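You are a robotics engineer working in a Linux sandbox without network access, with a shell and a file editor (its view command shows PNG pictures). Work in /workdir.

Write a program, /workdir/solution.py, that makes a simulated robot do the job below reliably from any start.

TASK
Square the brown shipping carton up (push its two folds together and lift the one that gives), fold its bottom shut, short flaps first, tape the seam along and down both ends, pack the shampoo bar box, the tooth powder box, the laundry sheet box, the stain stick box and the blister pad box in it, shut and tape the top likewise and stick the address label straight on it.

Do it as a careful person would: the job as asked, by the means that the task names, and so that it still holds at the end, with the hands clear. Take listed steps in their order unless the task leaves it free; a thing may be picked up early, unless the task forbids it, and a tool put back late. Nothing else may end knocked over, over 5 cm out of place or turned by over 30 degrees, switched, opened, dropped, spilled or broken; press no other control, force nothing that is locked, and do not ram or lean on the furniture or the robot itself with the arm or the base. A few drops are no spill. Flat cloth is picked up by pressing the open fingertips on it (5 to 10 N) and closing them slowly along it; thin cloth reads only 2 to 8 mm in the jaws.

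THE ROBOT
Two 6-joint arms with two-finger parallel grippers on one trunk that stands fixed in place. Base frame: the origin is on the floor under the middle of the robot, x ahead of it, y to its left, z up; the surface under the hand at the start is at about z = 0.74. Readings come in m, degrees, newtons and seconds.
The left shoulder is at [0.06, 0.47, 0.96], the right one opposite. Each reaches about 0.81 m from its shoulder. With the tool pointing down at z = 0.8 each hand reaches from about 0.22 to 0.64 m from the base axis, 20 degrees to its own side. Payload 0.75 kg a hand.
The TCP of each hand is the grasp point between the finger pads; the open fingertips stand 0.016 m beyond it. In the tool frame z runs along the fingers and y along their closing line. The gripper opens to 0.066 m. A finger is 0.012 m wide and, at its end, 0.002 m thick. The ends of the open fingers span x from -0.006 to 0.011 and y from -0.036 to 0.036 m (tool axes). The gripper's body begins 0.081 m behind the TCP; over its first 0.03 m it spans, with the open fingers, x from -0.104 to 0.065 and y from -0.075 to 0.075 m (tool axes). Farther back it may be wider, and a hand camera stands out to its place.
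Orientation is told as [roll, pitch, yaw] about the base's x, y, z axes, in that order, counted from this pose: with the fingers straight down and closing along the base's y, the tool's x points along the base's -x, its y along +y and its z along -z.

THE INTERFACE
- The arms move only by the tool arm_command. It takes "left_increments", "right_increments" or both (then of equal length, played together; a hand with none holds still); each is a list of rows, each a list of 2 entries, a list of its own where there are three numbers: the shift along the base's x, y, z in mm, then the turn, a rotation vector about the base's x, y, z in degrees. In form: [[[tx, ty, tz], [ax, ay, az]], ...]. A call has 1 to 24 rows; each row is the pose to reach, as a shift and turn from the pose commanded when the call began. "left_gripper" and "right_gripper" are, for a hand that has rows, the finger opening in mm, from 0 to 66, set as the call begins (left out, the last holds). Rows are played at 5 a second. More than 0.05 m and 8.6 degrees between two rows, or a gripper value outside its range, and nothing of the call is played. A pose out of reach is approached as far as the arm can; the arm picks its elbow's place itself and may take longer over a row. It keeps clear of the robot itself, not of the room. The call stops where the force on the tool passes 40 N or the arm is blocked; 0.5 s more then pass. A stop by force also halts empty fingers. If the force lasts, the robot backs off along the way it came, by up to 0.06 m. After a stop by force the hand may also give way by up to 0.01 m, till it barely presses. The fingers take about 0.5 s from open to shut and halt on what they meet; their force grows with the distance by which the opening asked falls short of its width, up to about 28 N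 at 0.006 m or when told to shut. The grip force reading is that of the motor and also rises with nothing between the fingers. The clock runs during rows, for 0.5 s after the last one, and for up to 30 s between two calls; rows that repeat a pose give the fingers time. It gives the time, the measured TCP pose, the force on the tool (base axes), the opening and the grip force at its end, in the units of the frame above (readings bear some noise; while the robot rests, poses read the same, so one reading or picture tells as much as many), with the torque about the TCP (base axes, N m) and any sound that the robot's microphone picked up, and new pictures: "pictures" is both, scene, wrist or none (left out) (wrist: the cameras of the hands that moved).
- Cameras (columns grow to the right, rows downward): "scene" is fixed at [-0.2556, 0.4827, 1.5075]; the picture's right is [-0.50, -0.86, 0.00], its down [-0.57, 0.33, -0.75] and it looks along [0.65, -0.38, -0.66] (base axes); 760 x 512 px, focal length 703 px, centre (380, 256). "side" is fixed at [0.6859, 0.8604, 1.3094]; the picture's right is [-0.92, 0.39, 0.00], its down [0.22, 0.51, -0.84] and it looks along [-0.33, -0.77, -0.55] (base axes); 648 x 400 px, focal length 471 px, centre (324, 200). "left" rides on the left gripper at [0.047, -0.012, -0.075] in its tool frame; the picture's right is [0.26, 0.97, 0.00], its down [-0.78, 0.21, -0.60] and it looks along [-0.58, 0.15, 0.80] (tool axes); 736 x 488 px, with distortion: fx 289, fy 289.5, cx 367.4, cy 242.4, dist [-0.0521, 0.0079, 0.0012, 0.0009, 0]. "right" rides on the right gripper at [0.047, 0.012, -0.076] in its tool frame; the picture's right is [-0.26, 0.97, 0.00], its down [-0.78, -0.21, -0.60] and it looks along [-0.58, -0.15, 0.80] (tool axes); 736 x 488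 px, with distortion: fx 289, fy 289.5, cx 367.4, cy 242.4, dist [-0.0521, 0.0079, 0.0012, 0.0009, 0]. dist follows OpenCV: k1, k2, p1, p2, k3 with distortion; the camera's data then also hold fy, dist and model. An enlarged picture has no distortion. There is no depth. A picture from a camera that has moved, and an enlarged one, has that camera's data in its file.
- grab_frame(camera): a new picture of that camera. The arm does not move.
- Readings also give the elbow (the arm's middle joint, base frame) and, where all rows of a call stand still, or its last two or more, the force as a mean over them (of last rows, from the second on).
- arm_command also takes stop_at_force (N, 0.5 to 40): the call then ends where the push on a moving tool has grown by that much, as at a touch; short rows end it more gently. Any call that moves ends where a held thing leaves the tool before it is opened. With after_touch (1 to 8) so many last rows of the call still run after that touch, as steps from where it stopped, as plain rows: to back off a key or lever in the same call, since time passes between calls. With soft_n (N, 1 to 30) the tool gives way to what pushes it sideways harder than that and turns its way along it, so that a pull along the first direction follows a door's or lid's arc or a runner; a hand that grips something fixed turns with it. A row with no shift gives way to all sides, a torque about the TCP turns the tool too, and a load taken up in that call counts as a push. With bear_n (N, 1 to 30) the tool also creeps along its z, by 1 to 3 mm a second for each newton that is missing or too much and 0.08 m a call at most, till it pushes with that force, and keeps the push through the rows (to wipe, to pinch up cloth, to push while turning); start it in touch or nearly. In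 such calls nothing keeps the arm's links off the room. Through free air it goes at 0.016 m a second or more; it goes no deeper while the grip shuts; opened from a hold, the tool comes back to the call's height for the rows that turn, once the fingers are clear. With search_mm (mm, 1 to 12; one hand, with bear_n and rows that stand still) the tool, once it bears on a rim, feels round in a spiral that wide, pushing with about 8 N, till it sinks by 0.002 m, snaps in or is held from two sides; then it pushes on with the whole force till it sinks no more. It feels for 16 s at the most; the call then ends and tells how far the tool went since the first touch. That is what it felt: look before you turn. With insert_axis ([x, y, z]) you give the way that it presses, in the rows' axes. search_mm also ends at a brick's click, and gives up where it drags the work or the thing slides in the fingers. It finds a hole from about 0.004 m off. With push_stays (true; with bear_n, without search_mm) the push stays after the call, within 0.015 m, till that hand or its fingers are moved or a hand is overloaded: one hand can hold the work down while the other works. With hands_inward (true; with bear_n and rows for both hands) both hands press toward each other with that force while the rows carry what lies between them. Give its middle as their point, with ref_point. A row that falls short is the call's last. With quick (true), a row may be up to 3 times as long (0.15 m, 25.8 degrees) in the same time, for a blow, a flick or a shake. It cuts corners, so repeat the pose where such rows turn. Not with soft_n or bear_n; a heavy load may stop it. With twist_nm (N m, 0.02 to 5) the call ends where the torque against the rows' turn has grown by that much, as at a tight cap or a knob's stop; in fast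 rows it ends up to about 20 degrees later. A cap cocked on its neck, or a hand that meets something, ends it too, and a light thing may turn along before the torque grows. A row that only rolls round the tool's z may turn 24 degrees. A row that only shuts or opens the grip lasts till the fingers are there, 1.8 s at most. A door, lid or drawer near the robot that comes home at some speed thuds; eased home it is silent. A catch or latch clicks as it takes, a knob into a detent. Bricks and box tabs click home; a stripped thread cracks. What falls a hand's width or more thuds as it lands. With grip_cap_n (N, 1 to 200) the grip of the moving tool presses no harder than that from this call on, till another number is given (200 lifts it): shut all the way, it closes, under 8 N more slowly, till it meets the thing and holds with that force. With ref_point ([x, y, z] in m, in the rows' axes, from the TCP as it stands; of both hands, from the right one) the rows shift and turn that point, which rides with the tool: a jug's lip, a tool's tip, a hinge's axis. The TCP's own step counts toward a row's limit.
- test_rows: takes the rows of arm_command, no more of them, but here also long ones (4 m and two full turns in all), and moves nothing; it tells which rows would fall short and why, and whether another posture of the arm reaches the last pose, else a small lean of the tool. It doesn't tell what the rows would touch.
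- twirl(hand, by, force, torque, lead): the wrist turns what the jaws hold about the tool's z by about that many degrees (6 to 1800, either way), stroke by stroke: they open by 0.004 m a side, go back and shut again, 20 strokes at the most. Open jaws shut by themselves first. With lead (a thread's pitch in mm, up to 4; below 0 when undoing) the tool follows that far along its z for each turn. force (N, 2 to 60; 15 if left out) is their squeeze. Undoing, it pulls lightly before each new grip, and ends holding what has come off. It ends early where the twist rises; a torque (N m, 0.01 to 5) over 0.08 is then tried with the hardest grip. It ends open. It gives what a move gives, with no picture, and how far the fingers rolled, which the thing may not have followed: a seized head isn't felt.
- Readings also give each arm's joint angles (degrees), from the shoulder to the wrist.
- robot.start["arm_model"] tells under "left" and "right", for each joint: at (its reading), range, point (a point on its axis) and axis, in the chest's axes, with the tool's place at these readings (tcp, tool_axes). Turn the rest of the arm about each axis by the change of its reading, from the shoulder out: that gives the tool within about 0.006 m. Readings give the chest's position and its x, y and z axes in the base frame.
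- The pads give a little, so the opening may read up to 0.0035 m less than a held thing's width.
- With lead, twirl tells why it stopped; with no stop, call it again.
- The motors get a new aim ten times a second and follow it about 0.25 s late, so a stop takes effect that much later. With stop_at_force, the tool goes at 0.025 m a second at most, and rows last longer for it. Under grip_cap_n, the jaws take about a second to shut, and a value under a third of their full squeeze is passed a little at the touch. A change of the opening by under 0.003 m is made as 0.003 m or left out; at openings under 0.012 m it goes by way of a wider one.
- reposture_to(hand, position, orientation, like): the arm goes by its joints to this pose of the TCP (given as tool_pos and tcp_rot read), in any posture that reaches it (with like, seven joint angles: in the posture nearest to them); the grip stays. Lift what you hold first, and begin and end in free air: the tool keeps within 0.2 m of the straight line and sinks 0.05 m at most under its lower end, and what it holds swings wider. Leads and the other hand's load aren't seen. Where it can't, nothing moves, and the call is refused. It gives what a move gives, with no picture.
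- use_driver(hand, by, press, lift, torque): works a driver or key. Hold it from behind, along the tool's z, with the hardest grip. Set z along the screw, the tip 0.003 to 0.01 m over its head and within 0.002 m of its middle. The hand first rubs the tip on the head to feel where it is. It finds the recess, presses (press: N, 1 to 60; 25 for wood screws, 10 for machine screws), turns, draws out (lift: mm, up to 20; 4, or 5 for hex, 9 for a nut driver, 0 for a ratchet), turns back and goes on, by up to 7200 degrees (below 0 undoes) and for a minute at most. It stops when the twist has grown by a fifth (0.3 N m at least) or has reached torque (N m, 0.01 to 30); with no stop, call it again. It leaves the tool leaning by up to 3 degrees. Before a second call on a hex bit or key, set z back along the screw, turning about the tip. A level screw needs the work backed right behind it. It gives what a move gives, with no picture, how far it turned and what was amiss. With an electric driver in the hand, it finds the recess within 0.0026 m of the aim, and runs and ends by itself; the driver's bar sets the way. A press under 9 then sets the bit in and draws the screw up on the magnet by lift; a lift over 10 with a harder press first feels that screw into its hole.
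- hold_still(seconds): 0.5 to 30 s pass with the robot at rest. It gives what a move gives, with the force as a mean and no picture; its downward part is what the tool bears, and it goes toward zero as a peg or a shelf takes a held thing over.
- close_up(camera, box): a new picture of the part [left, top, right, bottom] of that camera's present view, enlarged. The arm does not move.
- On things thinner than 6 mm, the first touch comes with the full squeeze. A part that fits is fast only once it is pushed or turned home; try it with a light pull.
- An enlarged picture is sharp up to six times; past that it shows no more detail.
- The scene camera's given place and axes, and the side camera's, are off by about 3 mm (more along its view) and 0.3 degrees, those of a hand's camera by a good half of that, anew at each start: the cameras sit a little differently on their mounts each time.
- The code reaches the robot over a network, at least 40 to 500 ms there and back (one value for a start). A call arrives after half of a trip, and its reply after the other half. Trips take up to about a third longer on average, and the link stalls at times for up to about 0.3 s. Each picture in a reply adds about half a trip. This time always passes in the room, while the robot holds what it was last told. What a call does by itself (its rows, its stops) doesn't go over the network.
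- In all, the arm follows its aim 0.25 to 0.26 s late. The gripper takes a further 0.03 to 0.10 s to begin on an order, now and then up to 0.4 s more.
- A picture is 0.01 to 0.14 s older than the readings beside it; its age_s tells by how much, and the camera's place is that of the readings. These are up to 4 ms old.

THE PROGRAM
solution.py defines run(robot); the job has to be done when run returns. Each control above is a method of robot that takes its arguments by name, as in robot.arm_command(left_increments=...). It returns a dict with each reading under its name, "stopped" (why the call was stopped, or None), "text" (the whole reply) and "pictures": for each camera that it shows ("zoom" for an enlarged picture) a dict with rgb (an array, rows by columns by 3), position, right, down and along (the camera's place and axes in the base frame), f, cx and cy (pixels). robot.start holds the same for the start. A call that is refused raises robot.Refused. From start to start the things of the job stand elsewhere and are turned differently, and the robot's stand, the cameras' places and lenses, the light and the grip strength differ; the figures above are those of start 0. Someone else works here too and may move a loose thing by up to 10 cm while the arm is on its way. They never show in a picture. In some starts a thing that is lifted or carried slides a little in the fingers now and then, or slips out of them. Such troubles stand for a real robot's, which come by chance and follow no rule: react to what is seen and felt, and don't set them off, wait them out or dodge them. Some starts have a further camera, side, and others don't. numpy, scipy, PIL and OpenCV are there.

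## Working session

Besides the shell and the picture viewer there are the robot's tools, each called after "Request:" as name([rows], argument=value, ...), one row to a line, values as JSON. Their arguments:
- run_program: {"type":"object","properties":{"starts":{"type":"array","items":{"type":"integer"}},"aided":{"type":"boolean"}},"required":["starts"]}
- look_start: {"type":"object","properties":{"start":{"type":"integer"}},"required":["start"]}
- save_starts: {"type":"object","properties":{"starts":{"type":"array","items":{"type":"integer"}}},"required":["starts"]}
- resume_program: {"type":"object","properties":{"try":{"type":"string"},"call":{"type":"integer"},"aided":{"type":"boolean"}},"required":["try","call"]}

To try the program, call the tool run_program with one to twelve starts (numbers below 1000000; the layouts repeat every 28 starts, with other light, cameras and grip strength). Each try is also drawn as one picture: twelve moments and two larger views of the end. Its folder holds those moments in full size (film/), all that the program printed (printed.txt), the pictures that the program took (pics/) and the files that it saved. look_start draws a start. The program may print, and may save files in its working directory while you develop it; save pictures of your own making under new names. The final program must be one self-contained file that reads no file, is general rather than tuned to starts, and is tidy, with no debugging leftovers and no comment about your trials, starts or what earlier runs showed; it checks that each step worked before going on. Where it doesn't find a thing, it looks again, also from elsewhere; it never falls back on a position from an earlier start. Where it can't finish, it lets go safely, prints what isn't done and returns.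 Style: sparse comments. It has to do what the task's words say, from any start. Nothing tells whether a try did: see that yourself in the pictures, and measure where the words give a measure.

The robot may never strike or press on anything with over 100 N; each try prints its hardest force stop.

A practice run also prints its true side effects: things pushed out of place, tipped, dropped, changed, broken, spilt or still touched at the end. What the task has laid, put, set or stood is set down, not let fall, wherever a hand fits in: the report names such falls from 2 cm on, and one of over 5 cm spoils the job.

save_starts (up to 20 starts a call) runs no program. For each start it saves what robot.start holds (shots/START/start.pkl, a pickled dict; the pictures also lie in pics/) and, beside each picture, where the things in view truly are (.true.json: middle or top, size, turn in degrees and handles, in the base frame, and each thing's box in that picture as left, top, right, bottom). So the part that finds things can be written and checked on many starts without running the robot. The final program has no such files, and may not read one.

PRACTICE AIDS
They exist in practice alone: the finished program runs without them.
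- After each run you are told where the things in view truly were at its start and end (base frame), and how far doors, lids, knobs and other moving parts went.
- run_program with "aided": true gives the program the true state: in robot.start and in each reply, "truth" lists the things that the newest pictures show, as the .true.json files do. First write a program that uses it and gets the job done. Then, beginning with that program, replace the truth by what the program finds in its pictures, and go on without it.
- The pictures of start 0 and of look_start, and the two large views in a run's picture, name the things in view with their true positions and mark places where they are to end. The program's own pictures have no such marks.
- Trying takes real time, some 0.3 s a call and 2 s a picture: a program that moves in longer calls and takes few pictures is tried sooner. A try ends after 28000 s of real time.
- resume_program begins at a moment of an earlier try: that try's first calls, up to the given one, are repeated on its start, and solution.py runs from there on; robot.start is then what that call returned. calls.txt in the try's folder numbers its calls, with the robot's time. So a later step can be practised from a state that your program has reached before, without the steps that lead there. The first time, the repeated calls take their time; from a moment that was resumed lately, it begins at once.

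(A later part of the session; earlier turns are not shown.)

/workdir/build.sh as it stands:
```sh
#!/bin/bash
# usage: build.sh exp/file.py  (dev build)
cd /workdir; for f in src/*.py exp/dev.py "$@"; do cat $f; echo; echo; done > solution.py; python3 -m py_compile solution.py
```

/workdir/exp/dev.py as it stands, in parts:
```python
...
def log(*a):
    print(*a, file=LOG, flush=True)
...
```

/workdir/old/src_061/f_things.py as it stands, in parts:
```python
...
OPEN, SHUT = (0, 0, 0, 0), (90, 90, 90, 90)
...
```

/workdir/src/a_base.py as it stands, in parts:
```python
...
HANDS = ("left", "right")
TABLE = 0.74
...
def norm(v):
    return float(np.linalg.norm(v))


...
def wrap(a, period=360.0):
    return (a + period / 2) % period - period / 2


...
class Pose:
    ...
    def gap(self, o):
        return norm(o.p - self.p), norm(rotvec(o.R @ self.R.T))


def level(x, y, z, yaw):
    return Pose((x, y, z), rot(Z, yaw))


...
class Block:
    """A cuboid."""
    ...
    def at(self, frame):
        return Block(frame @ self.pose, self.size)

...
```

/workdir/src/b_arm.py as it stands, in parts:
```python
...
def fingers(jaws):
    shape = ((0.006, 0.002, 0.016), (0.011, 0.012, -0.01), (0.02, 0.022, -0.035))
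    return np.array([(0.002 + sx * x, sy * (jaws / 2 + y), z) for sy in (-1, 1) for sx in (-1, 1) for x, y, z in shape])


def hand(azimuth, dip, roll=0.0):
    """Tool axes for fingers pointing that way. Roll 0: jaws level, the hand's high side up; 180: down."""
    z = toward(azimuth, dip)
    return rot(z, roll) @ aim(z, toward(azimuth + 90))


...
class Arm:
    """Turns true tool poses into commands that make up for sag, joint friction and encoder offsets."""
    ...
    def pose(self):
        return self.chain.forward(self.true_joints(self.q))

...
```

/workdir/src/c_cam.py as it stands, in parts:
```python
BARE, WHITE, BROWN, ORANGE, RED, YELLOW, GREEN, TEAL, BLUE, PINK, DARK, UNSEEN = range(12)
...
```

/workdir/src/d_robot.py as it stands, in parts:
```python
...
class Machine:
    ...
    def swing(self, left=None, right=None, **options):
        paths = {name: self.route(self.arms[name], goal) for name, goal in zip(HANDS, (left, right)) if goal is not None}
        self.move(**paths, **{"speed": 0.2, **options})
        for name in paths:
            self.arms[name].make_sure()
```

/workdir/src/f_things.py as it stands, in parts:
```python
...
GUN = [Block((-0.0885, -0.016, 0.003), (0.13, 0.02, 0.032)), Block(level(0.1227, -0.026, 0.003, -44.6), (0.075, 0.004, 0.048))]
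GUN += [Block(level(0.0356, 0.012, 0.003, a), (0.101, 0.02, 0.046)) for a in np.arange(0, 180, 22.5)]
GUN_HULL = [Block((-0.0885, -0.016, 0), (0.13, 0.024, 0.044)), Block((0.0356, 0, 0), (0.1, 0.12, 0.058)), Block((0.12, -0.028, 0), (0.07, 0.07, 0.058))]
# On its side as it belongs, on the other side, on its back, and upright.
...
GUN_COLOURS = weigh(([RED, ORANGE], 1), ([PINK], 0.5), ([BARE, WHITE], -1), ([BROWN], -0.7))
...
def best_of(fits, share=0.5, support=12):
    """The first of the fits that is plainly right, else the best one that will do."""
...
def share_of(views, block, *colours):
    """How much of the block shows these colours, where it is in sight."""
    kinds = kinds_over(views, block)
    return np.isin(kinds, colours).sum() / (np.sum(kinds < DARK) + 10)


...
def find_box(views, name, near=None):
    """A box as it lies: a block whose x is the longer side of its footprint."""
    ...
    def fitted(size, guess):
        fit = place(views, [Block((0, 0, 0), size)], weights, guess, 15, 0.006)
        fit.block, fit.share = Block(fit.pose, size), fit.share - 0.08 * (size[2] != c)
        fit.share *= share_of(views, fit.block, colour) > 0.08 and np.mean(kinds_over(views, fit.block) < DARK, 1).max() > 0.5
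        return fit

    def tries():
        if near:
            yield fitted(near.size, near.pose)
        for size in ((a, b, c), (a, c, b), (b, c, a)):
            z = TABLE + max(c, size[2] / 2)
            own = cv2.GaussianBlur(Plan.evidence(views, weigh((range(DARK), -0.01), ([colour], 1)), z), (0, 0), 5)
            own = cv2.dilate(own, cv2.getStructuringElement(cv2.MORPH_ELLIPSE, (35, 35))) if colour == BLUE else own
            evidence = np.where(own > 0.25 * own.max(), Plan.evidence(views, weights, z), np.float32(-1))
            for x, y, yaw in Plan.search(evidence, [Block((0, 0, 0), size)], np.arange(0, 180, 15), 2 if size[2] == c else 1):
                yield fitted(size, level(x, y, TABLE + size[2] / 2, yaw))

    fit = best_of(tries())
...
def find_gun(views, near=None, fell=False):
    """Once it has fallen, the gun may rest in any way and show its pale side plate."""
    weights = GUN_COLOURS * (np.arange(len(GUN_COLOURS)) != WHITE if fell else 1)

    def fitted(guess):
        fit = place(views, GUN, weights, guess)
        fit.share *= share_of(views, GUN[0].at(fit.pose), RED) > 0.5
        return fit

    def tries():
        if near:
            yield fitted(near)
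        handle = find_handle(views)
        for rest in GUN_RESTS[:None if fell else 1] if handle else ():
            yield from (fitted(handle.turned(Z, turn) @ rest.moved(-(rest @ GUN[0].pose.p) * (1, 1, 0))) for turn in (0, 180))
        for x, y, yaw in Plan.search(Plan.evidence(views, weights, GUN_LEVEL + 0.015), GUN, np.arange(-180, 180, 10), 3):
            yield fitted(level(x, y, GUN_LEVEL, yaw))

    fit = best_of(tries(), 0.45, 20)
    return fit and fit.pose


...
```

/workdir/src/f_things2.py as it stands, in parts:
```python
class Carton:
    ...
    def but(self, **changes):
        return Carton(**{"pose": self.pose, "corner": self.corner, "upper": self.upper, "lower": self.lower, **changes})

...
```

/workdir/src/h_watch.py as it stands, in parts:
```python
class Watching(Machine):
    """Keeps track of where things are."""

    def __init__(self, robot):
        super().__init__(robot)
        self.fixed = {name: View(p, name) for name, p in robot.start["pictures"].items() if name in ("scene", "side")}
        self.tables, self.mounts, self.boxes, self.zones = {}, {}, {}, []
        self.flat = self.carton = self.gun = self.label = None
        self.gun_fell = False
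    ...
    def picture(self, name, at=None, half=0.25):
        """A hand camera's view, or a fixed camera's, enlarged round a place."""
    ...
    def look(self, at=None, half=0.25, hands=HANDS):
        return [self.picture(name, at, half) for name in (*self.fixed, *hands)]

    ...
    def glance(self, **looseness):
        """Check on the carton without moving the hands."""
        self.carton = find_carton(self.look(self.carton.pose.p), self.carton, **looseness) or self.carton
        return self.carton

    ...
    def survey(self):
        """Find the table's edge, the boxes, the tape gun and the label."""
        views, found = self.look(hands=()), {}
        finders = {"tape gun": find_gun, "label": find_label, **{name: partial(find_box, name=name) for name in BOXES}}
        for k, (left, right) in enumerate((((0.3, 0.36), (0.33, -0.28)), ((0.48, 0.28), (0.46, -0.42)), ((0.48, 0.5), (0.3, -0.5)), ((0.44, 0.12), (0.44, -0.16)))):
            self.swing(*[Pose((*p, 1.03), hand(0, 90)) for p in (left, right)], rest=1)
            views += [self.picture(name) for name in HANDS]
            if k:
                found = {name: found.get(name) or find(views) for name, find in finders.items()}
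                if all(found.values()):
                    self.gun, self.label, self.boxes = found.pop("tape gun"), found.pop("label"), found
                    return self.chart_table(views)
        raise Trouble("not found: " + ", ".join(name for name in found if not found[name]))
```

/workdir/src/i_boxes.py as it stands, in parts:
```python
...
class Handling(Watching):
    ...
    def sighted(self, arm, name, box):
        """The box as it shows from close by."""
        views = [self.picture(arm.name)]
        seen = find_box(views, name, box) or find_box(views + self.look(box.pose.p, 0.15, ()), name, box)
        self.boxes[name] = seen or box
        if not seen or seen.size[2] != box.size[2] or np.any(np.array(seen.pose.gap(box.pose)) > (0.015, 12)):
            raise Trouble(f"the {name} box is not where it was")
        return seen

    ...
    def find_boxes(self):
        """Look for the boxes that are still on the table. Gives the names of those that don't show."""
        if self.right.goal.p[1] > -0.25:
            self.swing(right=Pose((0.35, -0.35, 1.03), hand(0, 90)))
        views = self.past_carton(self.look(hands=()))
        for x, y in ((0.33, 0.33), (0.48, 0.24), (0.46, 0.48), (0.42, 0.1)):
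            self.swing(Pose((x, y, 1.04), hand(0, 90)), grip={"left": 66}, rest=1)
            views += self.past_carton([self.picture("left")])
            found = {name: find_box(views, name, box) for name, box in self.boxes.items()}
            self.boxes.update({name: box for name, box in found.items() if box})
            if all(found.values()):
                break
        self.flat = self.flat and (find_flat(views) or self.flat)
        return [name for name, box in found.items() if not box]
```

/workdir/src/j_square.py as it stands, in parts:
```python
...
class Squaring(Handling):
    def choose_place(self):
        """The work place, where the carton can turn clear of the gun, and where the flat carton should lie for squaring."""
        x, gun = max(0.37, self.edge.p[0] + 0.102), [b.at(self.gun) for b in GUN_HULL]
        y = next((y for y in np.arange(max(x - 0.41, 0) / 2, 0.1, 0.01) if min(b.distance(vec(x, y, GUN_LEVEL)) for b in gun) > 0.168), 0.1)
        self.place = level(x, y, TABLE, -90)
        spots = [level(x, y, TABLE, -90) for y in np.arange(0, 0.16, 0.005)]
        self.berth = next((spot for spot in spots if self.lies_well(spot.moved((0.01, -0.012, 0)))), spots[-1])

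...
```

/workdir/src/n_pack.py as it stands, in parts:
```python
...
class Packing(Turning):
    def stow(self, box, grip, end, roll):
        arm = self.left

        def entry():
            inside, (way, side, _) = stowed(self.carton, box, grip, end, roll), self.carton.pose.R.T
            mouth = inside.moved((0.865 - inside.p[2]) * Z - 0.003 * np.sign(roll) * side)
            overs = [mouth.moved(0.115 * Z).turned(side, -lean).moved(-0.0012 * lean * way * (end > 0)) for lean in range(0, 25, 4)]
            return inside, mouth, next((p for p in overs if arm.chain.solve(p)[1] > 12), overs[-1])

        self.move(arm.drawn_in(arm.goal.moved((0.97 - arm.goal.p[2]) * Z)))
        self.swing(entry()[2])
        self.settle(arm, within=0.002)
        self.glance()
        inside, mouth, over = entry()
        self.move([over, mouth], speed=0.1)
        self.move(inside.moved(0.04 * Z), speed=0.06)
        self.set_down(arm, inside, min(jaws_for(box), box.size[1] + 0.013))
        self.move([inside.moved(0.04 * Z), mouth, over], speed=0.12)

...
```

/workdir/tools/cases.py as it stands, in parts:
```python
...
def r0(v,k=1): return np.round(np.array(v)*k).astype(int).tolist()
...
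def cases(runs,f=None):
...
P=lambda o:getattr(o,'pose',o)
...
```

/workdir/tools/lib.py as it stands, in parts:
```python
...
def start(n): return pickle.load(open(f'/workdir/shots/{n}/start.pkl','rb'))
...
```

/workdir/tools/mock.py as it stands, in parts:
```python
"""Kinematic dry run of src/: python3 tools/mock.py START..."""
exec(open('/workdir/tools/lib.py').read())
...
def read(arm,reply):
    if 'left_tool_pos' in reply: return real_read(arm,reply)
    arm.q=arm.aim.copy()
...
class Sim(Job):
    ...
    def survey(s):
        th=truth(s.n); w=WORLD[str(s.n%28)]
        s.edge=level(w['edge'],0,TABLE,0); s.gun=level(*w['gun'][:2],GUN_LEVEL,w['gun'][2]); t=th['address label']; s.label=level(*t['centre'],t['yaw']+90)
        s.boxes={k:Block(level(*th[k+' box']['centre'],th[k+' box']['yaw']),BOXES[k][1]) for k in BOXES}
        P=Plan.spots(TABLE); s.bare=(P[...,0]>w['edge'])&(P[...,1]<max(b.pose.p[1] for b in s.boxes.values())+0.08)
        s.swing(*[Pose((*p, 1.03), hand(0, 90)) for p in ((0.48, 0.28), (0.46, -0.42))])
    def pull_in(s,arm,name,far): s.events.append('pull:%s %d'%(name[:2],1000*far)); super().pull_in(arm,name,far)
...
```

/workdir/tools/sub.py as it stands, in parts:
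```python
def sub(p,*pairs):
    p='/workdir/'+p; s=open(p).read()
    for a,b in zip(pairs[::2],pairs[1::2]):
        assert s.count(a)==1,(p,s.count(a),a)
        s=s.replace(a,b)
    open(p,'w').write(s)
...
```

```bash
cd /workdir; cat > /tmp/e1.py <<'E'
exec(open('/workdir/tools/sub.py').read())
sub('src/f_things.py',
'''        fit.share *= share_of(views, GUN[0].at(fit.pose), RED) > 0.5
''','''        fit.share *= share_of(views, GUN[0].at(fit.pose), RED, PINK) > 0.55 and share_of(views, ROLL.at(fit.pose), *roll) > 0.25
''',
'''    weights = GUN_COLOURS * (np.arange(len(GUN_COLOURS)) != WHITE if fell else 1)
''','''    weights, roll = GUN_COLOURS * (np.arange(len(GUN_COLOURS)) != WHITE if fell else 1), [ORANGE, RED, PINK] + [WHITE] * fell
''',
'''best_of(tries(), 0.45, 20)''','''best_of(tries(), 0.36, 20)''',
'''GUN_HULL = [''','''ROLL = Block((0.0356, 0.012, 0.003), (0.07, 0.07, 0.046))
GUN_HULL = [''',
'''                yield fitted(size, level(x, y, TABLE + size[2] / 2, yaw))
''','''                yield from (fitted(size, level(x, y, TABLE + size[2] / 2, yaw + turn)) for turn in ((0, 90) if size[2] == c else (0,)))
''')
sub('src/h_watch.py',
'''class Watching(Machine):''','''# Poses from which the hands' cameras have the table in view past the fingers.
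LEFT_LOOKOUTS = [Pose((x, y, z), hand(yaw, dip)) for x, y, z, yaw, dip in (
    (0.3, 0.46, 1.1, -40, 60), (0.3, 0.16, 1.1, -20, 90), (0.38, 0.16, 1.1, 40, 60), (0.46, 0.46, 1.04, 0, 90))]
RIGHT_LOOKOUTS = [Pose((x, y, 1.03), hand(0, 90)) for x, y in ((0.33, -0.28), (0.46, -0.42), (0.3, -0.5), (0.44, -0.16))]


class Watching(Machine):''',
'''        for k, (left, right) in enumerate((((0.3, 0.36), (0.33, -0.28)), ((0.48, 0.28), (0.46, -0.42)), ((0.48, 0.5), (0.3, -0.5)), ((0.44, 0.12), (0.44, -0.16)))):
            self.swing(*[Pose((*p, 1.03), hand(0, 90)) for p in (left, right)], rest=1)
            views += [self.picture(name) for name in HANDS]
            if k:
''','''        for k, lookouts in enumerate(zip(LEFT_LOOKOUTS, RIGHT_LOOKOUTS)):
            self.swing(*lookouts, rest=1)
            views += [self.picture(name) for name in HANDS]
            if k > 1:
''')
sub('src/i_boxes.py',
'''        views = [self.picture(arm.name)]
        seen = find_box(views, name, box) or find_box(views + self.look(box.pose.p, 0.15, ()), name, box)
        self.boxes[name] = seen or box
        if not seen or seen.size[2] != box.size[2] or np.any(np.array(seen.pose.gap(box.pose)) > (0.015, 12)):
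''','''        stays = lambda seen: seen and abs(seen.size[2] - box.size[2]) < 0.003 and np.all(np.array(seen.pose.gap(box.pose)) < (0.015, 12))
        views = [self.picture(arm.name)]
        seen = find_box(views, name, box)
        if not stays(seen):
            seen = find_box(views + self.look(box.pose.p, 0.15, ()), name, box) or seen
        self.boxes[name] = seen or box
        if not stays(seen):
''',
'''        for x, y in ((0.33, 0.33), (0.48, 0.24), (0.46, 0.48), (0.42, 0.1)):
            self.swing(Pose((x, y, 1.04), hand(0, 90)), grip={"left": 66}, rest=1)
''','''        for lookout in LEFT_LOOKOUTS:
            self.swing(lookout, grip={"left": 66}, rest=1)
''')
sub('src/j_square.py',
'''        x, gun = max(0.37, self.edge.p[0] + 0.102), [b.at(self.gun) for b in GUN_HULL]
''','''        edge, gun = self.edge.p[0], [b.at(self.gun) for b in GUN_HULL]
        x = max(0.37, edge + np.clip(0.46 - edge, 0.102, 0.122))
''')
sub('src/n_pack.py',
'''        self.glance()
        inside, mouth, over = entry()''','''        self.carton = self.carton.but(corner=90, upper=OPEN)
        self.glance(skew=1, flaps=2)
        inside, mouth, over = entry()''')
sub('tools/mock.py','''s.swing(*[Pose((*p, 1.03), hand(0, 90)) for p in ((0.48, 0.28), (0.46, -0.42))])''','''[s.swing(*p) for p in list(zip(LEFT_LOOKOUTS,RIGHT_LOOKOUTS))[:3]]''')
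E
python /tmp/e1.py && tools/mockall.sh 230
```

```text
== 0 place [38, 2] berth [37, 0] l:sh l:to drag[-7, 0]/8 
== 2 place [38, 2] berth [37, 6] l:la l:st drag[2, 5]/0 
== 4 place [38, 2] berth [38, 0] l:sh l:bl drag[-7, 3]/0 
== 6 place [38, 2] berth [37, 0] l:sh l:la drag[-9, 7]/24 
== 8 place [38, 2] berth [37, 4] pull:st 50 l:st drag[-4, -3]/22 
== 10 place [38, 5] berth [38, 14] drag[-7, 2]/0 
    fold_short:5l limit 0; fold_short:6l limit 1; shove:19r limit 2; stow:10l limit 0
== 12 place [38, 2] berth [43, 0] l:sh l:bl pull:la 50 pull:st 80 l:st 
    shut_long:5l limit 1;  
== 14 place [38, 2] berth [37, 2] l:sh pull:la 95 l:la drag[0, 5]/3 
== 16 place [38, 2] berth [37, 8] l:sh drag[-4, -5]/-11 
== 18 place [38, 2] berth [37, 0] drag[-5, 7]/-25 
== 20 place [38, 2] berth [37, 4] l:sh pull:st 65 drag[-9, -4]/-10 
== 22 place [38, 2] berth [38, 0] l:la l:st drag[-3, 4]/-3 
== 24 place [38, 2] berth [37, 0] l:to pull:bl 50 r:bl l:bl drag[-3, 3]/0 
    stow:10l limit 1
== 26 place [38, 2] berth [37, 10] l:la drag[-4, 4]/5 
    drag:16r gun -2; drag:19r gun -2;   
== 1 place [38, 2] berth [37, 0] l:sh l:bl drag[4, 9]/-5 
== 3 place [38, 2] berth [38, 0] l:sh l:st pull:bl 110 l:bl drag[-7, 3]/0 
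== 5 place [38, 2] berth [37, 0] l:to l:bl pull:st 95 l:st drag[1, 5]/2 
== 7 place [38, 2] berth [37, 2] l:to drag[-4, -3]/-99 drag[-2, -2]/-49 
== 9 place [38, 2] berth [42, 3] l:bl drag[-2, 2]/3 
== 11 place [38, 2] berth [43, 6] l:bl drag[-8, -1]/0 
    shut_long:5l limit 1;  
== 13 place [38, 2] berth [37, 0] l:sh l:to l:st r:bl l:bl drag[-7, 21]/-30 
== 15 place [38, 3] berth [38, 10] l:bl pull:st 65 l:st drag[-6, -3]/0 
== 17 place [38, 2] berth [37, 0] r:bl l:bl drag[8, 2]/0 
== 19 place [43, 3] berth [46, 6] l:bl pull:la 65 pull:st 98 l:st drag[-4, -6]/-2 
    shut_long:5l limit 1; shut_long:6l limit 1; shove:19r limit 1
== 21 place [38, 4] berth [43, 12] pull:bl 95 
    fold_short:5l limit 1; fold_short:6l limit 1; stow:10l limit 1
== 23 place [38, 2] berth [37, 0] l:sh drag[-12, -6]/0 
== 25 place [38, 2] berth [38, 5] pull:st 80 l:st drag[-8, -2]/0 
== 27 place [38, 3] berth [37, 13] l:la drag[-2, 5]/22 
```

```bash
cd /workdir; grep -n "ROLL\b\|LOOKOUTS\|0.122\|skew=1, flaps=2\|stays" src/*.py | cut -c1-150; export OMP_NUM_THREADS=1; (V=1 python tools/mock.py 10 12 | grep -v '^  [a-z_]* [0-9]*s$' > /tmp/a.txt & V=1 python tools/mock.py 21 24 | grep -v '^  [a-z_]* [0-9]*s$' > /tmp/b.txt; wait); cat /tmp/a.txt /tmp/b.txt | cut -c1-600; python - <<'E'
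exec(open('/workdir/tools/lib.py').read())
s=start(0); a=Arm('left',s); print(a.chain.range)
E
```

```text
src/f_things.py:10:GUN = [Block((-0.0885, -0.016, 0.003), (0.13, 0.02, 0.032)), Block(level(0.1227, -0.026, 0.003, -44.6), (0.075, 0.004, 0.048))]
src/f_things.py:12:ROLL = Block((0.0356, 0.012, 0.003), (0.07, 0.07, 0.046))
src/f_things.py:113:        fit.share *= share_of(views, GUN[0].at(fit.pose), RED, PINK) > 0.55 and share_of(views, ROLL.at(fit.pose), *roll) > 0.25
src/h_watch.py:2:LEFT_LOOKOUTS = [Pose((x, y, z), hand(yaw, dip)) for x, y, z, yaw, dip in (
src/h_watch.py:4:RIGHT_LOOKOUTS = [Pose((x, y, 1.03), hand(0, 90)) for x, y in ((0.33, -0.28), (0.46, -0.42), (0.3, -0.5), (0.44, -0.16))]
src/h_watch.py:134:        for k, lookouts in enumerate(zip(LEFT_LOOKOUTS, RIGHT_LOOKOUTS)):
src/i_boxes.py:40:        stays = lambda seen: seen and abs(seen.size[2] - box.size[2]) < 0.003 and np.all(np.array(seen.pose.gap(box.pose)) < (0.015,
src/i_boxes.py:43:        if not stays(seen):
src/i_boxes.py:46:        if not stays(seen):
src/i_boxes.py:170:        for lookout in LEFT_LOOKOUTS:
src/j_square.py:31:        x = max(0.37, edge + np.clip(0.46 - edge, 0.102, 0.122))
src/k_fold.py:57:        """Push the long flaps down. The left hand stays on the seam."""
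src/n_pack.py:50:        self.glance(skew=1, flaps=2)
== 10 place [38, 5] berth [38, 14] drag[-7, 2]/0 | calls 488 t 800 cpu 20
    fold_short:5l limit 0 [30, 9, 93, 29, 73, -175]; fold_short:6l limit 1 [31, 9, 93, 28, 73, -174]; shove:19r limit 2 [44, 52, 26, 2, 86, -95]; stow:10l limit 0 [19, 50, 19, 0, 111, -99]
== 12 place [38, 2] berth [43, 0] l:sh l:bl pull:la 50 pull:st 80 l:st | calls 539 t 880 cpu 36
    shut_long:5l limit 1 [33, 51, 19, 38, 88, 122]; roll_over:11r gun 4; roll_over:13r gun 4
== 21 place [38, 4] berth [43, 12] pull:bl 95 | calls 483 t 792 cpu 17
    fold_short:5l limit 1 [27, 19, 79, 28, 78, -174]; fold_short:6l limit 1 [28, 19, 79, 28, 78, -174]; stow:10l limit 1 [11, 50, 19, 2, 108, -138]
== 24 place [38, 2] berth [37, 0] l:to pull:bl 50 r:bl l:bl drag[-3, 3]/0 | calls 542 t 880 cpu 32
    stow:10l limit 1 [29, 48, 24, -3, 104, -7]
[[-175.  175.]
 [-104.   70.]
 [   2.  178.]
 [-175.  175.]
 [-105.  126.]
 [-175.  175.]]
```

```bash
cd /workdir; cat > /tmp/g3.py <<'E'
exec(open('tools/cases.py').read().split('if __name__')[0])
import re
n=0
for d in sorted(glob.glob('runs/073_start*'))[int(sys.argv[1])::2]:
    s=d.split('start')[1]
    for f in ('find_gun','find_box'):
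        said=[l.split(f,1)[1].strip() for l in open(d+'/log.txt') if l.startswith('  see '+f+' ')]
        for c,old in zip(cases([(73,s)],f),said):
            got=globals()[f](c['views'](),*c['a'],**c['k']); n+=1
            if not got or old=='NONE':
                if bool(got)!=(old!='NONE'): print(c['tag'],f,old,'->',got and (r0(P(got).p,1000),round(P(got).yaw)))
                continue
            v=list(map(float,re.findall(r'-?\d+',old)))
            if norm(P(got).p*1000-v[:3])>6 or abs(wrap(P(got).yaw-v[3],180 if f=='find_box' else 360))>7: print(c['tag'],f,c['k'].get('name') or c['a'][0] if f=='find_box' else '',old,'->',r0(P(got).p,1000),round(P(got).yaw))
print(n)
E
export OMP_NUM_THREADS=1; (python /tmp/g3.py 0 > /tmp/a.txt 2>&1 & python /tmp/g3.py 1 > /tmp/b.txt 2>&1; wait); cat /tmp/a.txt /tmp/b.txt | cut -c1-200
python - <<'E'
import random
random.seed(7411)
used=[911920,388059,827613,869392,249364,54817,118605,699399,219183,470874,175041,898035,82264,827694,58000,161817,863277,175953,179066,261851,937190,625570,668756,534650]
print([u%28 for u in used[:12]],[u%28 for u in used[12:]])
print([(random.randrange(1000,35000)*28+l,l) for l in (12,19,21,24,26,13,7,15)])
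E
```

```text
073/161817#89 s21 find_gun  [238, -392, 769]/-169 -> [404, -329, 769] 10
073/625570#9 s1 find_box NONE -> ([661, 172, 756], 120)
073/82264#37 s10 find_gun NONE -> ([508, -304, 769], -5)
283
073/175953#6 s1 find_box stain stick [239, 336, 756]/51 -> [236, 331, 756] 52
073/175953#63 s16 find_box NONE -> ([236, 331, 756], 52)
073/261851#67 s16 find_box NONE -> ([640, 307, 756], -166)
073/668756#7 s1 find_box blister pad [639, 185, 753]/98 -> [652, 202, 753] -173
073/668756#93 s16 find_box stain stick [515, 236, 757]/-6 -> [528, 236, 756] -5
073/668756#97 s16 find_box stain stick [518, 236, 757]/-6 -> [528, 235, 756] -5
073/668756#101 s16 find_box stain stick [518, 236, 757]/-6 -> [528, 235, 756] -5
073/668756#105 s16 find_box stain stick [520, 236, 757]/-6 -> [528, 235, 756] -5
073/668756#109 s16 find_box stain stick [558, 232, 756]/-6 -> [527, 235, 756] -5
284
[16, 7, 17, 20, 24, 21, 25, 15, 27, 26, 13, 19] [0, 14, 12, 5, 9, 1, 6, 23, 2, 22, 4, 18]
[(73932, 12), (89367, 19), (281701, 21), (301472, 24), (58770, 26), (701609, 13), (534443, 7), (636315, 15)]
```

```bash
cd /workdir; cp -r src old/src_074; ./build.sh exp/nohelp.py && tail -3 solution.py; df -h . | tail -1
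```

```text
HELP = False


/dev/vda        252G  3.5G   78G   5% /
```

Request:
run_program(starts=[227676,154647,364486,163615,73932,89367,281701,301472,58770,701609,534443,636315])

```text
start 227676: the program ran to its end; ended at 1104 s after 749 calls; force stops 0; side effects: none; picture: runs/074_start227676/film.png
truly, at the start (base frame, m): brown shipping carton middle [0.444, 0.15, 0.742], turned -113.0 degrees; shampoo bar box middle [0.274, 0.347, 0.757], turned -158.0 degrees; brown shipping carton inside top [0.403, 0.167, 0.828], turned -113.0 degrees; tooth powder box middle [0.365, 0.501, 0.758], turned 77.0 degrees; laundry sheet box middle [0.465, 0.393, 0.755], turned -105.0 degrees; stain stick box middle [0.63, 0.135, 0.756], turned -147.0 degrees; blister pad box middle [0.568, 0.437, 0.753], turned -170.0 degrees; address label middle [0.471, -0.408, 0.815], turned -109.0 degrees; brown shipping carton back bottom flap middle [0.291, 0.03, 0.752], turned to 0.0 degrees (shut 90.0, open 0.0); brown shipping carton back wall middle [0.378, -0.007, 0.752], turned to 178.0 degrees (shut 90.0, open 0.0); brown shipping carton back top flap middle [0.464, -0.043, 0.752], turned to 0.0 degrees (shut 90.0, open 0.0); brown shipping carton front bottom flap middle [0.357, 0.186, 0.742], turned to 0.0 degrees (shut 90.0, open 0.0); brown shipping carton left bottom flap middle [0.375, 0.217, 0.749], turned to 0.0 degrees (shut 90.0, open 0.0); brown shipping carton left wall middle [0.457, 0.182, 0.749], turned to 2.0 degrees (shut 90.0, open 0.0); brown shipping carton front top flap middle [0.53, 0.113, 0.742], turned to 0.0 degrees (shut 90.0, open 0.0); brown shipping carton left top flap middle [0.54, 0.147, 0.749], turned to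 0.0 degrees (shut 90.0, open 0.0)
truly, at the end (base frame, m): brown shipping carton middle [0.458, 0.026, 0.792], turned -89.0 degrees; laundry sheet box middle [0.365, 0.024, 0.795], turned -66.0 degrees; address label middle [0.329, 0.025, 0.845], turned 2.0 degrees; brown shipping carton right top flap middle [0.373, -0.054, 0.839], turned to 89.9 degrees (shut 90.0, open 0.0); brown shipping carton right wall middle [0.373, -0.097, 0.792], turned to 90.4 degrees (shut 90.0, open 0.0); brown shipping carton left top flap middle [0.369, 0.103, 0.839], turned to 89.9 degrees (shut 90.0, open 0.0); brown shipping carton left wall middle [0.368, 0.147, 0.792], turned to 90.4 degrees (shut 90.0, open 0.0); red tape gun middle [0.474, -0.244, 0.769], turned -3.0 degrees; brown shipping carton back top flap middle [0.327, 0.025, 0.843], turned to 90.2 degrees (shut 90.0, open 0.0); label feeder middle [0.495, -0.417, 0.777], turned -109.0 degrees; brown shipping carton front top flap middle [0.415, 0.025, 0.843], turned to 90.2 degrees (shut 90.0, open 0.0); brown shipping carton back wall middle [0.284, 0.024, 0.792], turned to 89.6 degrees (shut 90.0, open 0.0); brown shipping carton back bottom flap middle [0.327, 0.025, 0.742], turned to 90.0 degrees (shut 90.0, open 0.0); brown shipping carton front bottom flap middle [0.415, 0.025, 0.742], turned to 90.0 degrees (shut 90.0, open 0.0)
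truly, parts that move: brown shipping carton back bottom flap turns from 90 (shut) to 0 (open) degrees: 0 at the start, -9.5 to 90.3 on the way, 90 at the end; brown shipping carton back wall turns from 90 (shut) to 0 (open) degrees: 178 at the start, 45 to 178 on the way, 89.6 at the end; brown shipping carton back top flap turns from 90 (shut) to 0 (open) degrees: 0 at the start, -1.1 to 90.3 on the way, 90.2 at the end; brown shipping carton front bottom flap turns from 90 (shut) to 0 (open) degrees: 0 at the start, -3.1 to 90.3 on the way, 90 at the end; brown shipping carton left bottom flap turns from 90 (shut) to 0 (open) degrees: 0 at the start, 0 to 106.2 on the way, 89.7 at the end; brown shipping carton left wall turns from 90 (shut) to 0 (open) degrees: 2 at the start, 2 to 135 on the way, 90.4 at the end; brown shipping carton front top flap turns from 90 (shut) to 0 (open) degrees: 0 at the start, -0.3 to 90.3 on the way, 90.2 at the end; brown shipping carton left top flap turns from 90 (shut) to 0 (open) degrees: 0 at the start, 0 to 106.2 on the way, 89.9 at the end

start 154647: the program ran to its end; ended at 1084 s after 724 calls; force stops 0; side effects: none; picture: runs/074_start154647/film.png
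truly, at the start (base frame, m): brown shipping carton middle [0.453, 0.055, 0.742], turned -90.0 degrees; shampoo bar box middle [0.35, 0.233, 0.757], turned -109.0 degrees; brown shipping carton inside top [0.408, 0.055, 0.828], turned -90.0 degrees; tooth powder box middle [0.528, 0.409, 0.758], turned -146.0 degrees; laundry sheet box middle [0.355, 0.424, 0.755], turned -59.0 degrees; stain stick box middle [0.682, 0.288, 0.756], turned -68.0 degrees; blister pad box middle [0.678, 0.176, 0.753], turned -123.0 degrees; address label middle [0.563, -0.48, 0.815], turned -90.0 degrees; brown shipping carton back bottom flap middle [0.359, -0.115, 0.752], turned to 0.0 degrees (shut 90.0, open 0.0); brown shipping carton left wall middle [0.453, 0.09, 0.749], turned to 2.0 degrees (shut 90.0, open 0.0); brown shipping carton left bottom flap middle [0.363, 0.09, 0.749], turned to 0.0 degrees (shut 90.0, open 0.0); brown shipping carton back wall middle [0.453, -0.115, 0.752], turned to 178.0 degrees (shut 90.0, open 0.0); brown shipping carton left top flap middle [0.543, 0.09, 0.749], turned to 0.0 degrees (shut 90.0, open 0.0); brown shipping carton front bottom flap middle [0.359, 0.055, 0.742], turned to 0.0 degrees (shut 90.0, open 0.0); brown shipping carton front top flap middle [0.547, 0.055, 0.742], turned to 0.0 degrees (shut 90.0, open 0.0); brown shipping carton back top flap middle [0.547, -0.115, 0.752], turned to 0.0 degrees (shut 90.0, open 0.0)
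truly, at the end (base frame, m): brown shipping carton middle [0.466, 0.027, 0.792], turned -89.0 degrees; laundry sheet box middle [0.373, 0.023, 0.795], turned -66.0 degrees; address label middle [0.337, 0.026, 0.845], turned 2.0 degrees; brown shipping carton right top flap middle [0.381, -0.054, 0.839], turned to 90.0 degrees (shut 90.0, open 0.0); brown shipping carton right wall middle [0.381, -0.097, 0.792], turned to 89.9 degrees (shut 90.0, open 0.0); brown shipping carton left top flap middle [0.377, 0.103, 0.839], turned to 90.0 degrees (shut 90.0, open 0.0); brown shipping carton left wall middle [0.376, 0.146, 0.792], turned to 89.9 degrees (shut 90.0, open 0.0); red tape gun middle [0.47, -0.344, 0.769], turned 9.0 degrees; brown shipping carton back top flap middle [0.335, 0.024, 0.843], turned to 90.2 degrees (shut 90.0, open 0.0); brown shipping carton right bottom flap middle [0.381, -0.054, 0.745], turned to 89.7 degrees (shut 90.0, open 0.0); brown shipping carton front top flap middle [0.422, 0.026, 0.843], turned to 90.2 degrees (shut 90.0, open 0.0); brown shipping carton back wall middle [0.292, 0.023, 0.792], turned to 90.1 degrees (shut 90.0, open 0.0); brown shipping carton back bottom flap middle [0.335, 0.024, 0.742], turned to 90.0 degrees (shut 90.0, open 0.0); brown shipping carton front bottom flap middle [0.422, 0.026, 0.742], turned to 90.0 degrees (shut 90.0, open 0.0); label feeder middle [0.589, -0.48, 0.777], turned -90.0 degrees
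truly, parts that move: brown shipping carton back bottom flap turns from 90 (shut) to 0 (open) degrees: 0 at the start, -9 to 90.3 on the way, 90 at the end; brown shipping carton left wall turns from 90 (shut) to 0 (open) degrees: 2 at the start, 2 to 135 on the way, 89.9 at the end; brown shipping carton left bottom flap turns from 90 (shut) to 0 (open) degrees: 0 at the start, 0 to 104 on the way, 89.7 at the end; brown shipping carton back wall turns from 90 (shut) to 0 (open) degrees: 178 at the start, 45 to 178 on the way, 90.1 at the end; brown shipping carton left top flap turns from 90 (shut) to 0 (open) degrees: 0 at the start, 0 to 107.7 on the way, 90 at the end; brown shipping carton front bottom flap turns from 90 (shut) to 0 (open) degrees: 0 at the start, -3.5 to 90.3 on the way, 90 at the end; brown shipping carton front top flap turns from 90 (shut) to 0 (open) degrees: 0 at the start, 0 to 90.3 on the way, 90.2 at the end; brown shipping carton back top flap turns from 90 (shut) to 0 (open) degrees: 0 at the start, -0.8 to 90.3 on the way, 90.2 at the end

start 364486: the program ran to its end; ended at 1054 s after 709 calls; force stops 0; side effects: none; picture: runs/074_start364486/film.png
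truly, at the start (base frame, m): brown shipping carton middle [0.453, 0.205, 0.742], turned -91.0 degrees; shampoo bar box middle [0.412, 0.452, 0.757], turned 90.0 degrees; brown shipping carton inside top [0.409, 0.206, 0.828], turned -91.0 degrees; tooth powder box middle [0.312, 0.414, 0.758], turned 48.0 degrees; laundry sheet box middle [0.524, 0.569, 0.755], turned -46.0 degrees; stain stick box middle [0.647, 0.419, 0.756], turned -125.0 degrees; blister pad box middle [0.55, 0.436, 0.753], turned -83.0 degrees; address label middle [0.5, -0.352, 0.815], turned -122.0 degrees; brown shipping carton back bottom flap middle [0.357, 0.036, 0.752], turned to 0.0 degrees (shut 90.0, open 0.0); brown shipping carton back wall middle [0.451, 0.035, 0.752], turned to 178.0 degrees (shut 90.0, open 0.0); brown shipping carton front bottom flap middle [0.36, 0.206, 0.742], turned to 0.0 degrees (shut 90.0, open 0.0); brown shipping carton left bottom flap middle [0.364, 0.241, 0.749], turned to 0.0 degrees (shut 90.0, open 0.0); brown shipping carton back top flap middle [0.544, 0.033, 0.752], turned to 0.0 degrees (shut 90.0, open 0.0); brown shipping carton left wall middle [0.454, 0.24, 0.749], turned to 2.0 degrees (shut 90.0, open 0.0); red tape gun middle [0.491, -0.158, 0.769], turned 17.0 degrees; brown shipping carton front top flap middle [0.547, 0.203, 0.742], turned to 0.0 degrees (shut 90.0, open 0.0)
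truly, at the end (base frame, m): brown shipping carton middle [0.457, 0.047, 0.792], turned -88.0 degrees; laundry sheet box middle [0.365, 0.049, 0.795], turned -66.0 degrees; address label middle [0.331, 0.052, 0.845], turned 2.0 degrees; brown shipping carton right top flap middle [0.374, -0.031, 0.839], turned to 90.0 degrees (shut 90.0, open 0.0); brown shipping carton right wall middle [0.373, -0.074, 0.792], turned to 92.0 degrees (shut 90.0, open 0.0); brown shipping carton left top flap middle [0.366, 0.127, 0.839], turned to 89.9 degrees (shut 90.0, open 0.0); brown shipping carton left wall middle [0.367, 0.17, 0.792], turned to 92.0 degrees (shut 90.0, open 0.0); red tape gun middle [0.486, -0.159, 0.769], turned 17.0 degrees; brown shipping carton back top flap middle [0.327, 0.05, 0.843], turned to 90.2 degrees (shut 90.0, open 0.0); brown shipping carton front top flap middle [0.414, 0.046, 0.843], turned to 90.2 degrees (shut 90.0, open 0.0); label feeder middle [0.522, -0.366, 0.777], turned -122.0 degrees; brown shipping carton back wall middle [0.283, 0.049, 0.792], turned to 88.0 degrees (shut 90.0, open 0.0); brown shipping carton back bottom flap middle [0.327, 0.05, 0.742], turned to 90.0 degrees (shut 90.0, open 0.0); brown shipping carton front bottom flap middle [0.414, 0.046, 0.742], turned to 90.0 degrees (shut 90.0, open 0.0)
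truly, parts that move: brown shipping carton back bottom flap turns from 90 (shut) to 0 (open) degrees: 0 at the start, -7.8 to 90.3 on the way, 90 at the end; brown shipping carton back wall turns from 90 (shut) to 0 (open) degrees: 178 at the start, 45 to 178 on the way, 88 at the end; brown shipping carton front bottom flap turns from 90 (shut) to 0 (open) degrees: 0 at the start, -4.1 to 90.3 on the way, 90 at the end; brown shipping carton left bottom flap turns from 90 (shut) to 0 (open) degrees: 0 at the start, 0 to 104.9 on the way, 89.7 at the end; brown shipping carton back top flap turns from 90 (shut) to 0 (open) degrees: 0 at the start, -1.9 to 90.3 on the way, 90.2 at the end; brown shipping carton left wall turns from 90 (shut) to 0 (open) degrees: 2 at the start, 2 to 135 on the way, 92 at the end; brown shipping carton front top flap turns from 90 (shut) to 0 (open) degrees: 0 at the start, -1.5 to 90.3 on the way, 90.2 at the end; brown shipping carton right bottom flap turns from 90 (shut) to 0 (open) degrees: -0 at the start, -0 to 103.7 on the way, 89.7 at the end

start 163615: the program ran to its end; ended at 1159 s after 725 calls; force stops 0; side effects: none; picture: runs/074_start163615/film.png
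truly, at the start (base frame, m): brown shipping carton middle [0.503, 0.155, 0.742], turned -90.0 degrees; shampoo bar box middle [0.362, 0.343, 0.757], turned 88.0 degrees; brown shipping carton inside top [0.458, 0.155, 0.828], turned -90.0 degrees; tooth powder box middle [0.376, 0.525, 0.758], turned -56.0 degrees; laundry sheet box middle [0.483, 0.38, 0.755], turned -88.0 degrees; stain stick box middle [0.604, 0.411, 0.756], turned 93.0 degrees; blister pad box middle [0.733, 0.414, 0.753], turned -45.0 degrees; address label middle [0.613, -0.38, 0.815], turned -90.0 degrees; brown shipping carton back bottom flap middle [0.409, -0.015, 0.752], turned to 0.0 degrees (shut 90.0, open 0.0); brown shipping carton right bottom flap middle [0.413, -0.05, 0.745], turned to -0.0 degrees (shut 90.0, open 0.0); brown shipping carton left bottom flap middle [0.413, 0.19, 0.749], turned to 0.0 degrees (shut 90.0, open 0.0); brown shipping carton back wall middle [0.503, -0.015, 0.752], turned to 178.0 degrees (shut 90.0, open 0.0); brown shipping carton front bottom flap middle [0.409, 0.155, 0.742], turned to 0.0 degrees (shut 90.0, open 0.0); brown shipping carton right wall middle [0.503, -0.05, 0.745], turned to 2.0 degrees (shut 90.0, open 0.0); brown shipping carton left wall middle [0.503, 0.19, 0.749], turned to 2.0 degrees (shut 90.0, open 0.0); brown shipping carton left top flap middle [0.593, 0.19, 0.749], turned to 0.0 degrees (shut 90.0, open 0.0)
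truly, at the end (base frame, m): brown shipping carton middle [0.463, 0.03, 0.792], turned -90.0 degrees; laundry sheet box middle [0.371, 0.025, 0.795], turned -68.0 degrees; address label middle [0.335, 0.029, 0.845], turned 1.0 degrees; brown shipping carton right top flap middle [0.375, -0.051, 0.839], turned to 90.0 degrees (shut 90.0, open 0.0); brown shipping carton right wall middle [0.376, -0.094, 0.792], turned to 88.2 degrees (shut 90.0, open 0.0); brown shipping carton left top flap middle [0.378, 0.106, 0.839], turned to 90.0 degrees (shut 90.0, open 0.0); brown shipping carton left wall middle [0.377, 0.149, 0.792], turned to 88.2 degrees (shut 90.0, open 0.0); brown shipping carton back top flap middle [0.333, 0.025, 0.843], turned to 90.2 degrees (shut 90.0, open 0.0); red tape gun middle [0.517, -0.244, 0.769], turned 10.0 degrees; brown shipping carton front top flap middle [0.42, 0.03, 0.843], turned to 90.2 degrees (shut 90.0, open 0.0); brown shipping carton back wall middle [0.29, 0.026, 0.792], turned to 91.8 degrees (shut 90.0, open 0.0); brown shipping carton back bottom flap middle [0.333, 0.025, 0.742], turned to 90.0 degrees (shut 90.0, open 0.0); brown shipping carton front bottom flap middle [0.42, 0.03, 0.742], turned to 90.0 degrees (shut 90.0, open 0.0); label feeder middle [0.639, -0.38, 0.777], turned -90.0 degrees
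truly, parts that move: brown shipping carton back bottom flap turns from 90 (shut) to 0 (open) degrees: 0 at the start, -9.5 to 90.3 on the way, 90 at the end; brown shipping carton right bottom flap turns from 90 (shut) to 0 (open) degrees: -0 at the start, -0 to 107 on the way, 89.7 at the end; brown shipping carton left bottom flap turns from 90 (shut) to 0 (open) degrees: 0 at the start, 0 to 102.8 on the way, 89.8 at the end; brown shipping carton back wall turns from 90 (shut) to 0 (open) degrees: 178 at the start, 45 to 178 on the way, 91.8 at the end; brown shipping carton front bottom flap turns from 90 (shut) to 0 (open) degrees: 0 at the start, -4.1 to 90.3 on the way, 90 at the end; brown shipping carton right wall turns from 90 (shut) to 0 (open) degrees: 2 at the start, 2 to 135 on the way, 88.2 at the end; brown shipping carton left wall turns from 90 (shut) to 0 (open) degrees: 2 at the start, 2 to 135 on the way, 88.2 at the end; brown shipping carton left top flap turns from 90 (shut) to 0 (open) degrees: 0 at the start, 0 to 107.9 on the way, 90 at the end

start 73932: the program ran to its end; ended at 1148 s after 748 calls; force stops 0; side effects: none; picture: runs/074_start73932/film.png
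truly, at the start (base frame, m): brown shipping carton middle [0.463, 0.098, 0.742], turned -92.0 degrees; shampoo bar box middle [0.571, 0.346, 0.757], turned -37.0 degrees; brown shipping carton inside top [0.418, 0.1, 0.828], turned -92.0 degrees; tooth powder box middle [0.416, 0.4, 0.758], turned -170.0 degrees; laundry sheet box middle [0.71, 0.352, 0.755], turned 110.0 degrees; stain stick box middle [0.655, 0.18, 0.756], turned 49.0 degrees; blister pad box middle [0.606, 0.454, 0.753], turned -45.0 degrees; address label middle [0.613, -0.43, 0.815], turned -90.0 degrees; brown shipping carton back bottom flap middle [0.362, -0.068, 0.752], turned to 0.0 degrees (shut 90.0, open 0.0); brown shipping carton right bottom flap middle [0.364, -0.103, 0.745], turned to -0.0 degrees (shut 90.0, open 0.0); brown shipping carton front bottom flap middle [0.369, 0.102, 0.742], turned to 0.0 degrees (shut 90.0, open 0.0); brown shipping carton back wall middle [0.456, -0.072, 0.752], turned to 178.0 degrees (shut 90.0, open 0.0); brown shipping carton left bottom flap middle [0.375, 0.137, 0.749], turned to 0.0 degrees (shut 90.0, open 0.0); brown shipping carton right wall middle [0.454, -0.107, 0.745], turned to 2.0 degrees (shut 90.0, open 0.0); brown shipping carton left wall middle [0.464, 0.133, 0.749], turned to 2.0 degrees (shut 90.0, open 0.0); brown shipping carton back top flap middle [0.55, -0.076, 0.752], turned to 0.0 degrees (shut 90.0, open 0.0)
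truly, at the end (base frame, m): brown shipping carton middle [0.456, 0.044, 0.792], turned -94.0 degrees; laundry sheet box middle [0.354, 0.087, 0.796], turned -71.0 degrees; address label middle [0.329, 0.055, 0.845], turned -3.0 degrees; brown shipping carton right top flap middle [0.364, -0.029, 0.839], turned to 90.0 degrees (shut 90.0, open 0.0); brown shipping carton right wall middle [0.361, -0.072, 0.792], turned to 89.9 degrees (shut 90.0, open 0.0); brown shipping carton left top flap middle [0.374, 0.128, 0.839], turned to 90.0 degrees (shut 90.0, open 0.0); brown shipping carton left wall middle [0.377, 0.171, 0.792], turned to 89.9 degrees (shut 90.0, open 0.0); brown shipping carton back top flap middle [0.326, 0.053, 0.843], turned to 90.2 degrees (shut 90.0, open 0.0); red tape gun middle [0.521, -0.296, 0.769], turned 11.0 degrees; brown shipping carton front top flap middle [0.413, 0.047, 0.843], turned to 90.2 degrees (shut 90.0, open 0.0); brown shipping carton back wall middle [0.282, 0.055, 0.792], turned to 90.1 degrees (shut 90.0, open 0.0); label feeder middle [0.639, -0.43, 0.777], turned -90.0 degrees
truly, parts that move: brown shipping carton back bottom flap turns from 90 (shut) to 0 (open) degrees: 0 at the start, -9.8 to 90.3 on the way, 90 at the end; brown shipping carton right bottom flap turns from 90 (shut) to 0 (open) degrees: -0 at the start, -0 to 107.6 on the way, 89.7 at the end; brown shipping carton front bottom flap turns from 90 (shut) to 0 (open) degrees: 0 at the start, -4.2 to 90.3 on the way, 90 at the end; brown shipping carton back wall turns from 90 (shut) to 0 (open) degrees: 178 at the start, 45 to 178 on the way, 90.1 at the end; brown shipping carton left bottom flap turns from 90 (shut) to 0 (open) degrees: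 0 at the start, 0 to 104.8 on the way, 89.7 at the end; brown shipping carton right wall turns from 90 (shut) to 0 (open) degrees: 2 at the start, 2 to 135 on the way, 89.9 at the end; brown shipping carton left wall turns from 90 (shut) to 0 (open) degrees: 2 at the start, 2 to 135 on the way, 89.9 at the end; brown shipping carton back top flap turns from 90 (shut) to 0 (open) degrees: 0 at the start, -0.8 to 90.3 on the way, 90.2 at the end

start 89367: the program ran to its end; ended at 1271 s after 721 calls; force stops 0; side effects: none; picture: runs/074_start89367/film.png
truly, at the start (base frame, m): brown shipping carton middle [0.498, 0.195, 0.742], turned -87.0 degrees; shampoo bar box middle [0.444, 0.383, 0.757], turned -67.0 degrees; brown shipping carton inside top [0.453, 0.193, 0.828], turned -87.0 degrees; tooth powder box middle [0.46, 0.587, 0.758], turned -41.0 degrees; laundry sheet box middle [0.705, 0.459, 0.755], turned 101.0 degrees; stain stick box middle [0.706, 0.176, 0.756], turned -135.0 degrees; blister pad box middle [0.592, 0.396, 0.753], turned -60.0 degrees; address label middle [0.536, -0.395, 0.815], turned -77.0 degrees; brown shipping carton back bottom flap middle [0.412, 0.021, 0.752], turned to 0.0 degrees (shut 90.0, open 0.0); brown shipping carton left bottom flap middle [0.406, 0.226, 0.749], turned to 0.0 degrees (shut 90.0, open 0.0); brown shipping carton back wall middle [0.506, 0.025, 0.752], turned to 178.0 degrees (shut 90.0, open 0.0); brown shipping carton front bottom flap middle [0.404, 0.19, 0.742], turned to 0.0 degrees (shut 90.0, open 0.0); brown shipping carton left wall middle [0.496, 0.23, 0.749], turned to 2.0 degrees (shut 90.0, open 0.0); brown shipping carton left top flap middle [0.586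, 0.234, 0.749], turned to 0.0 degrees (shut 90.0, open 0.0); brown shipping carton back top flap middle [0.6, 0.03, 0.752], turned to 0.0 degrees (shut 90.0, open 0.0); brown shipping carton front top flap middle [0.591, 0.2, 0.742], turned to 0.0 degrees (shut 90.0, open 0.0)
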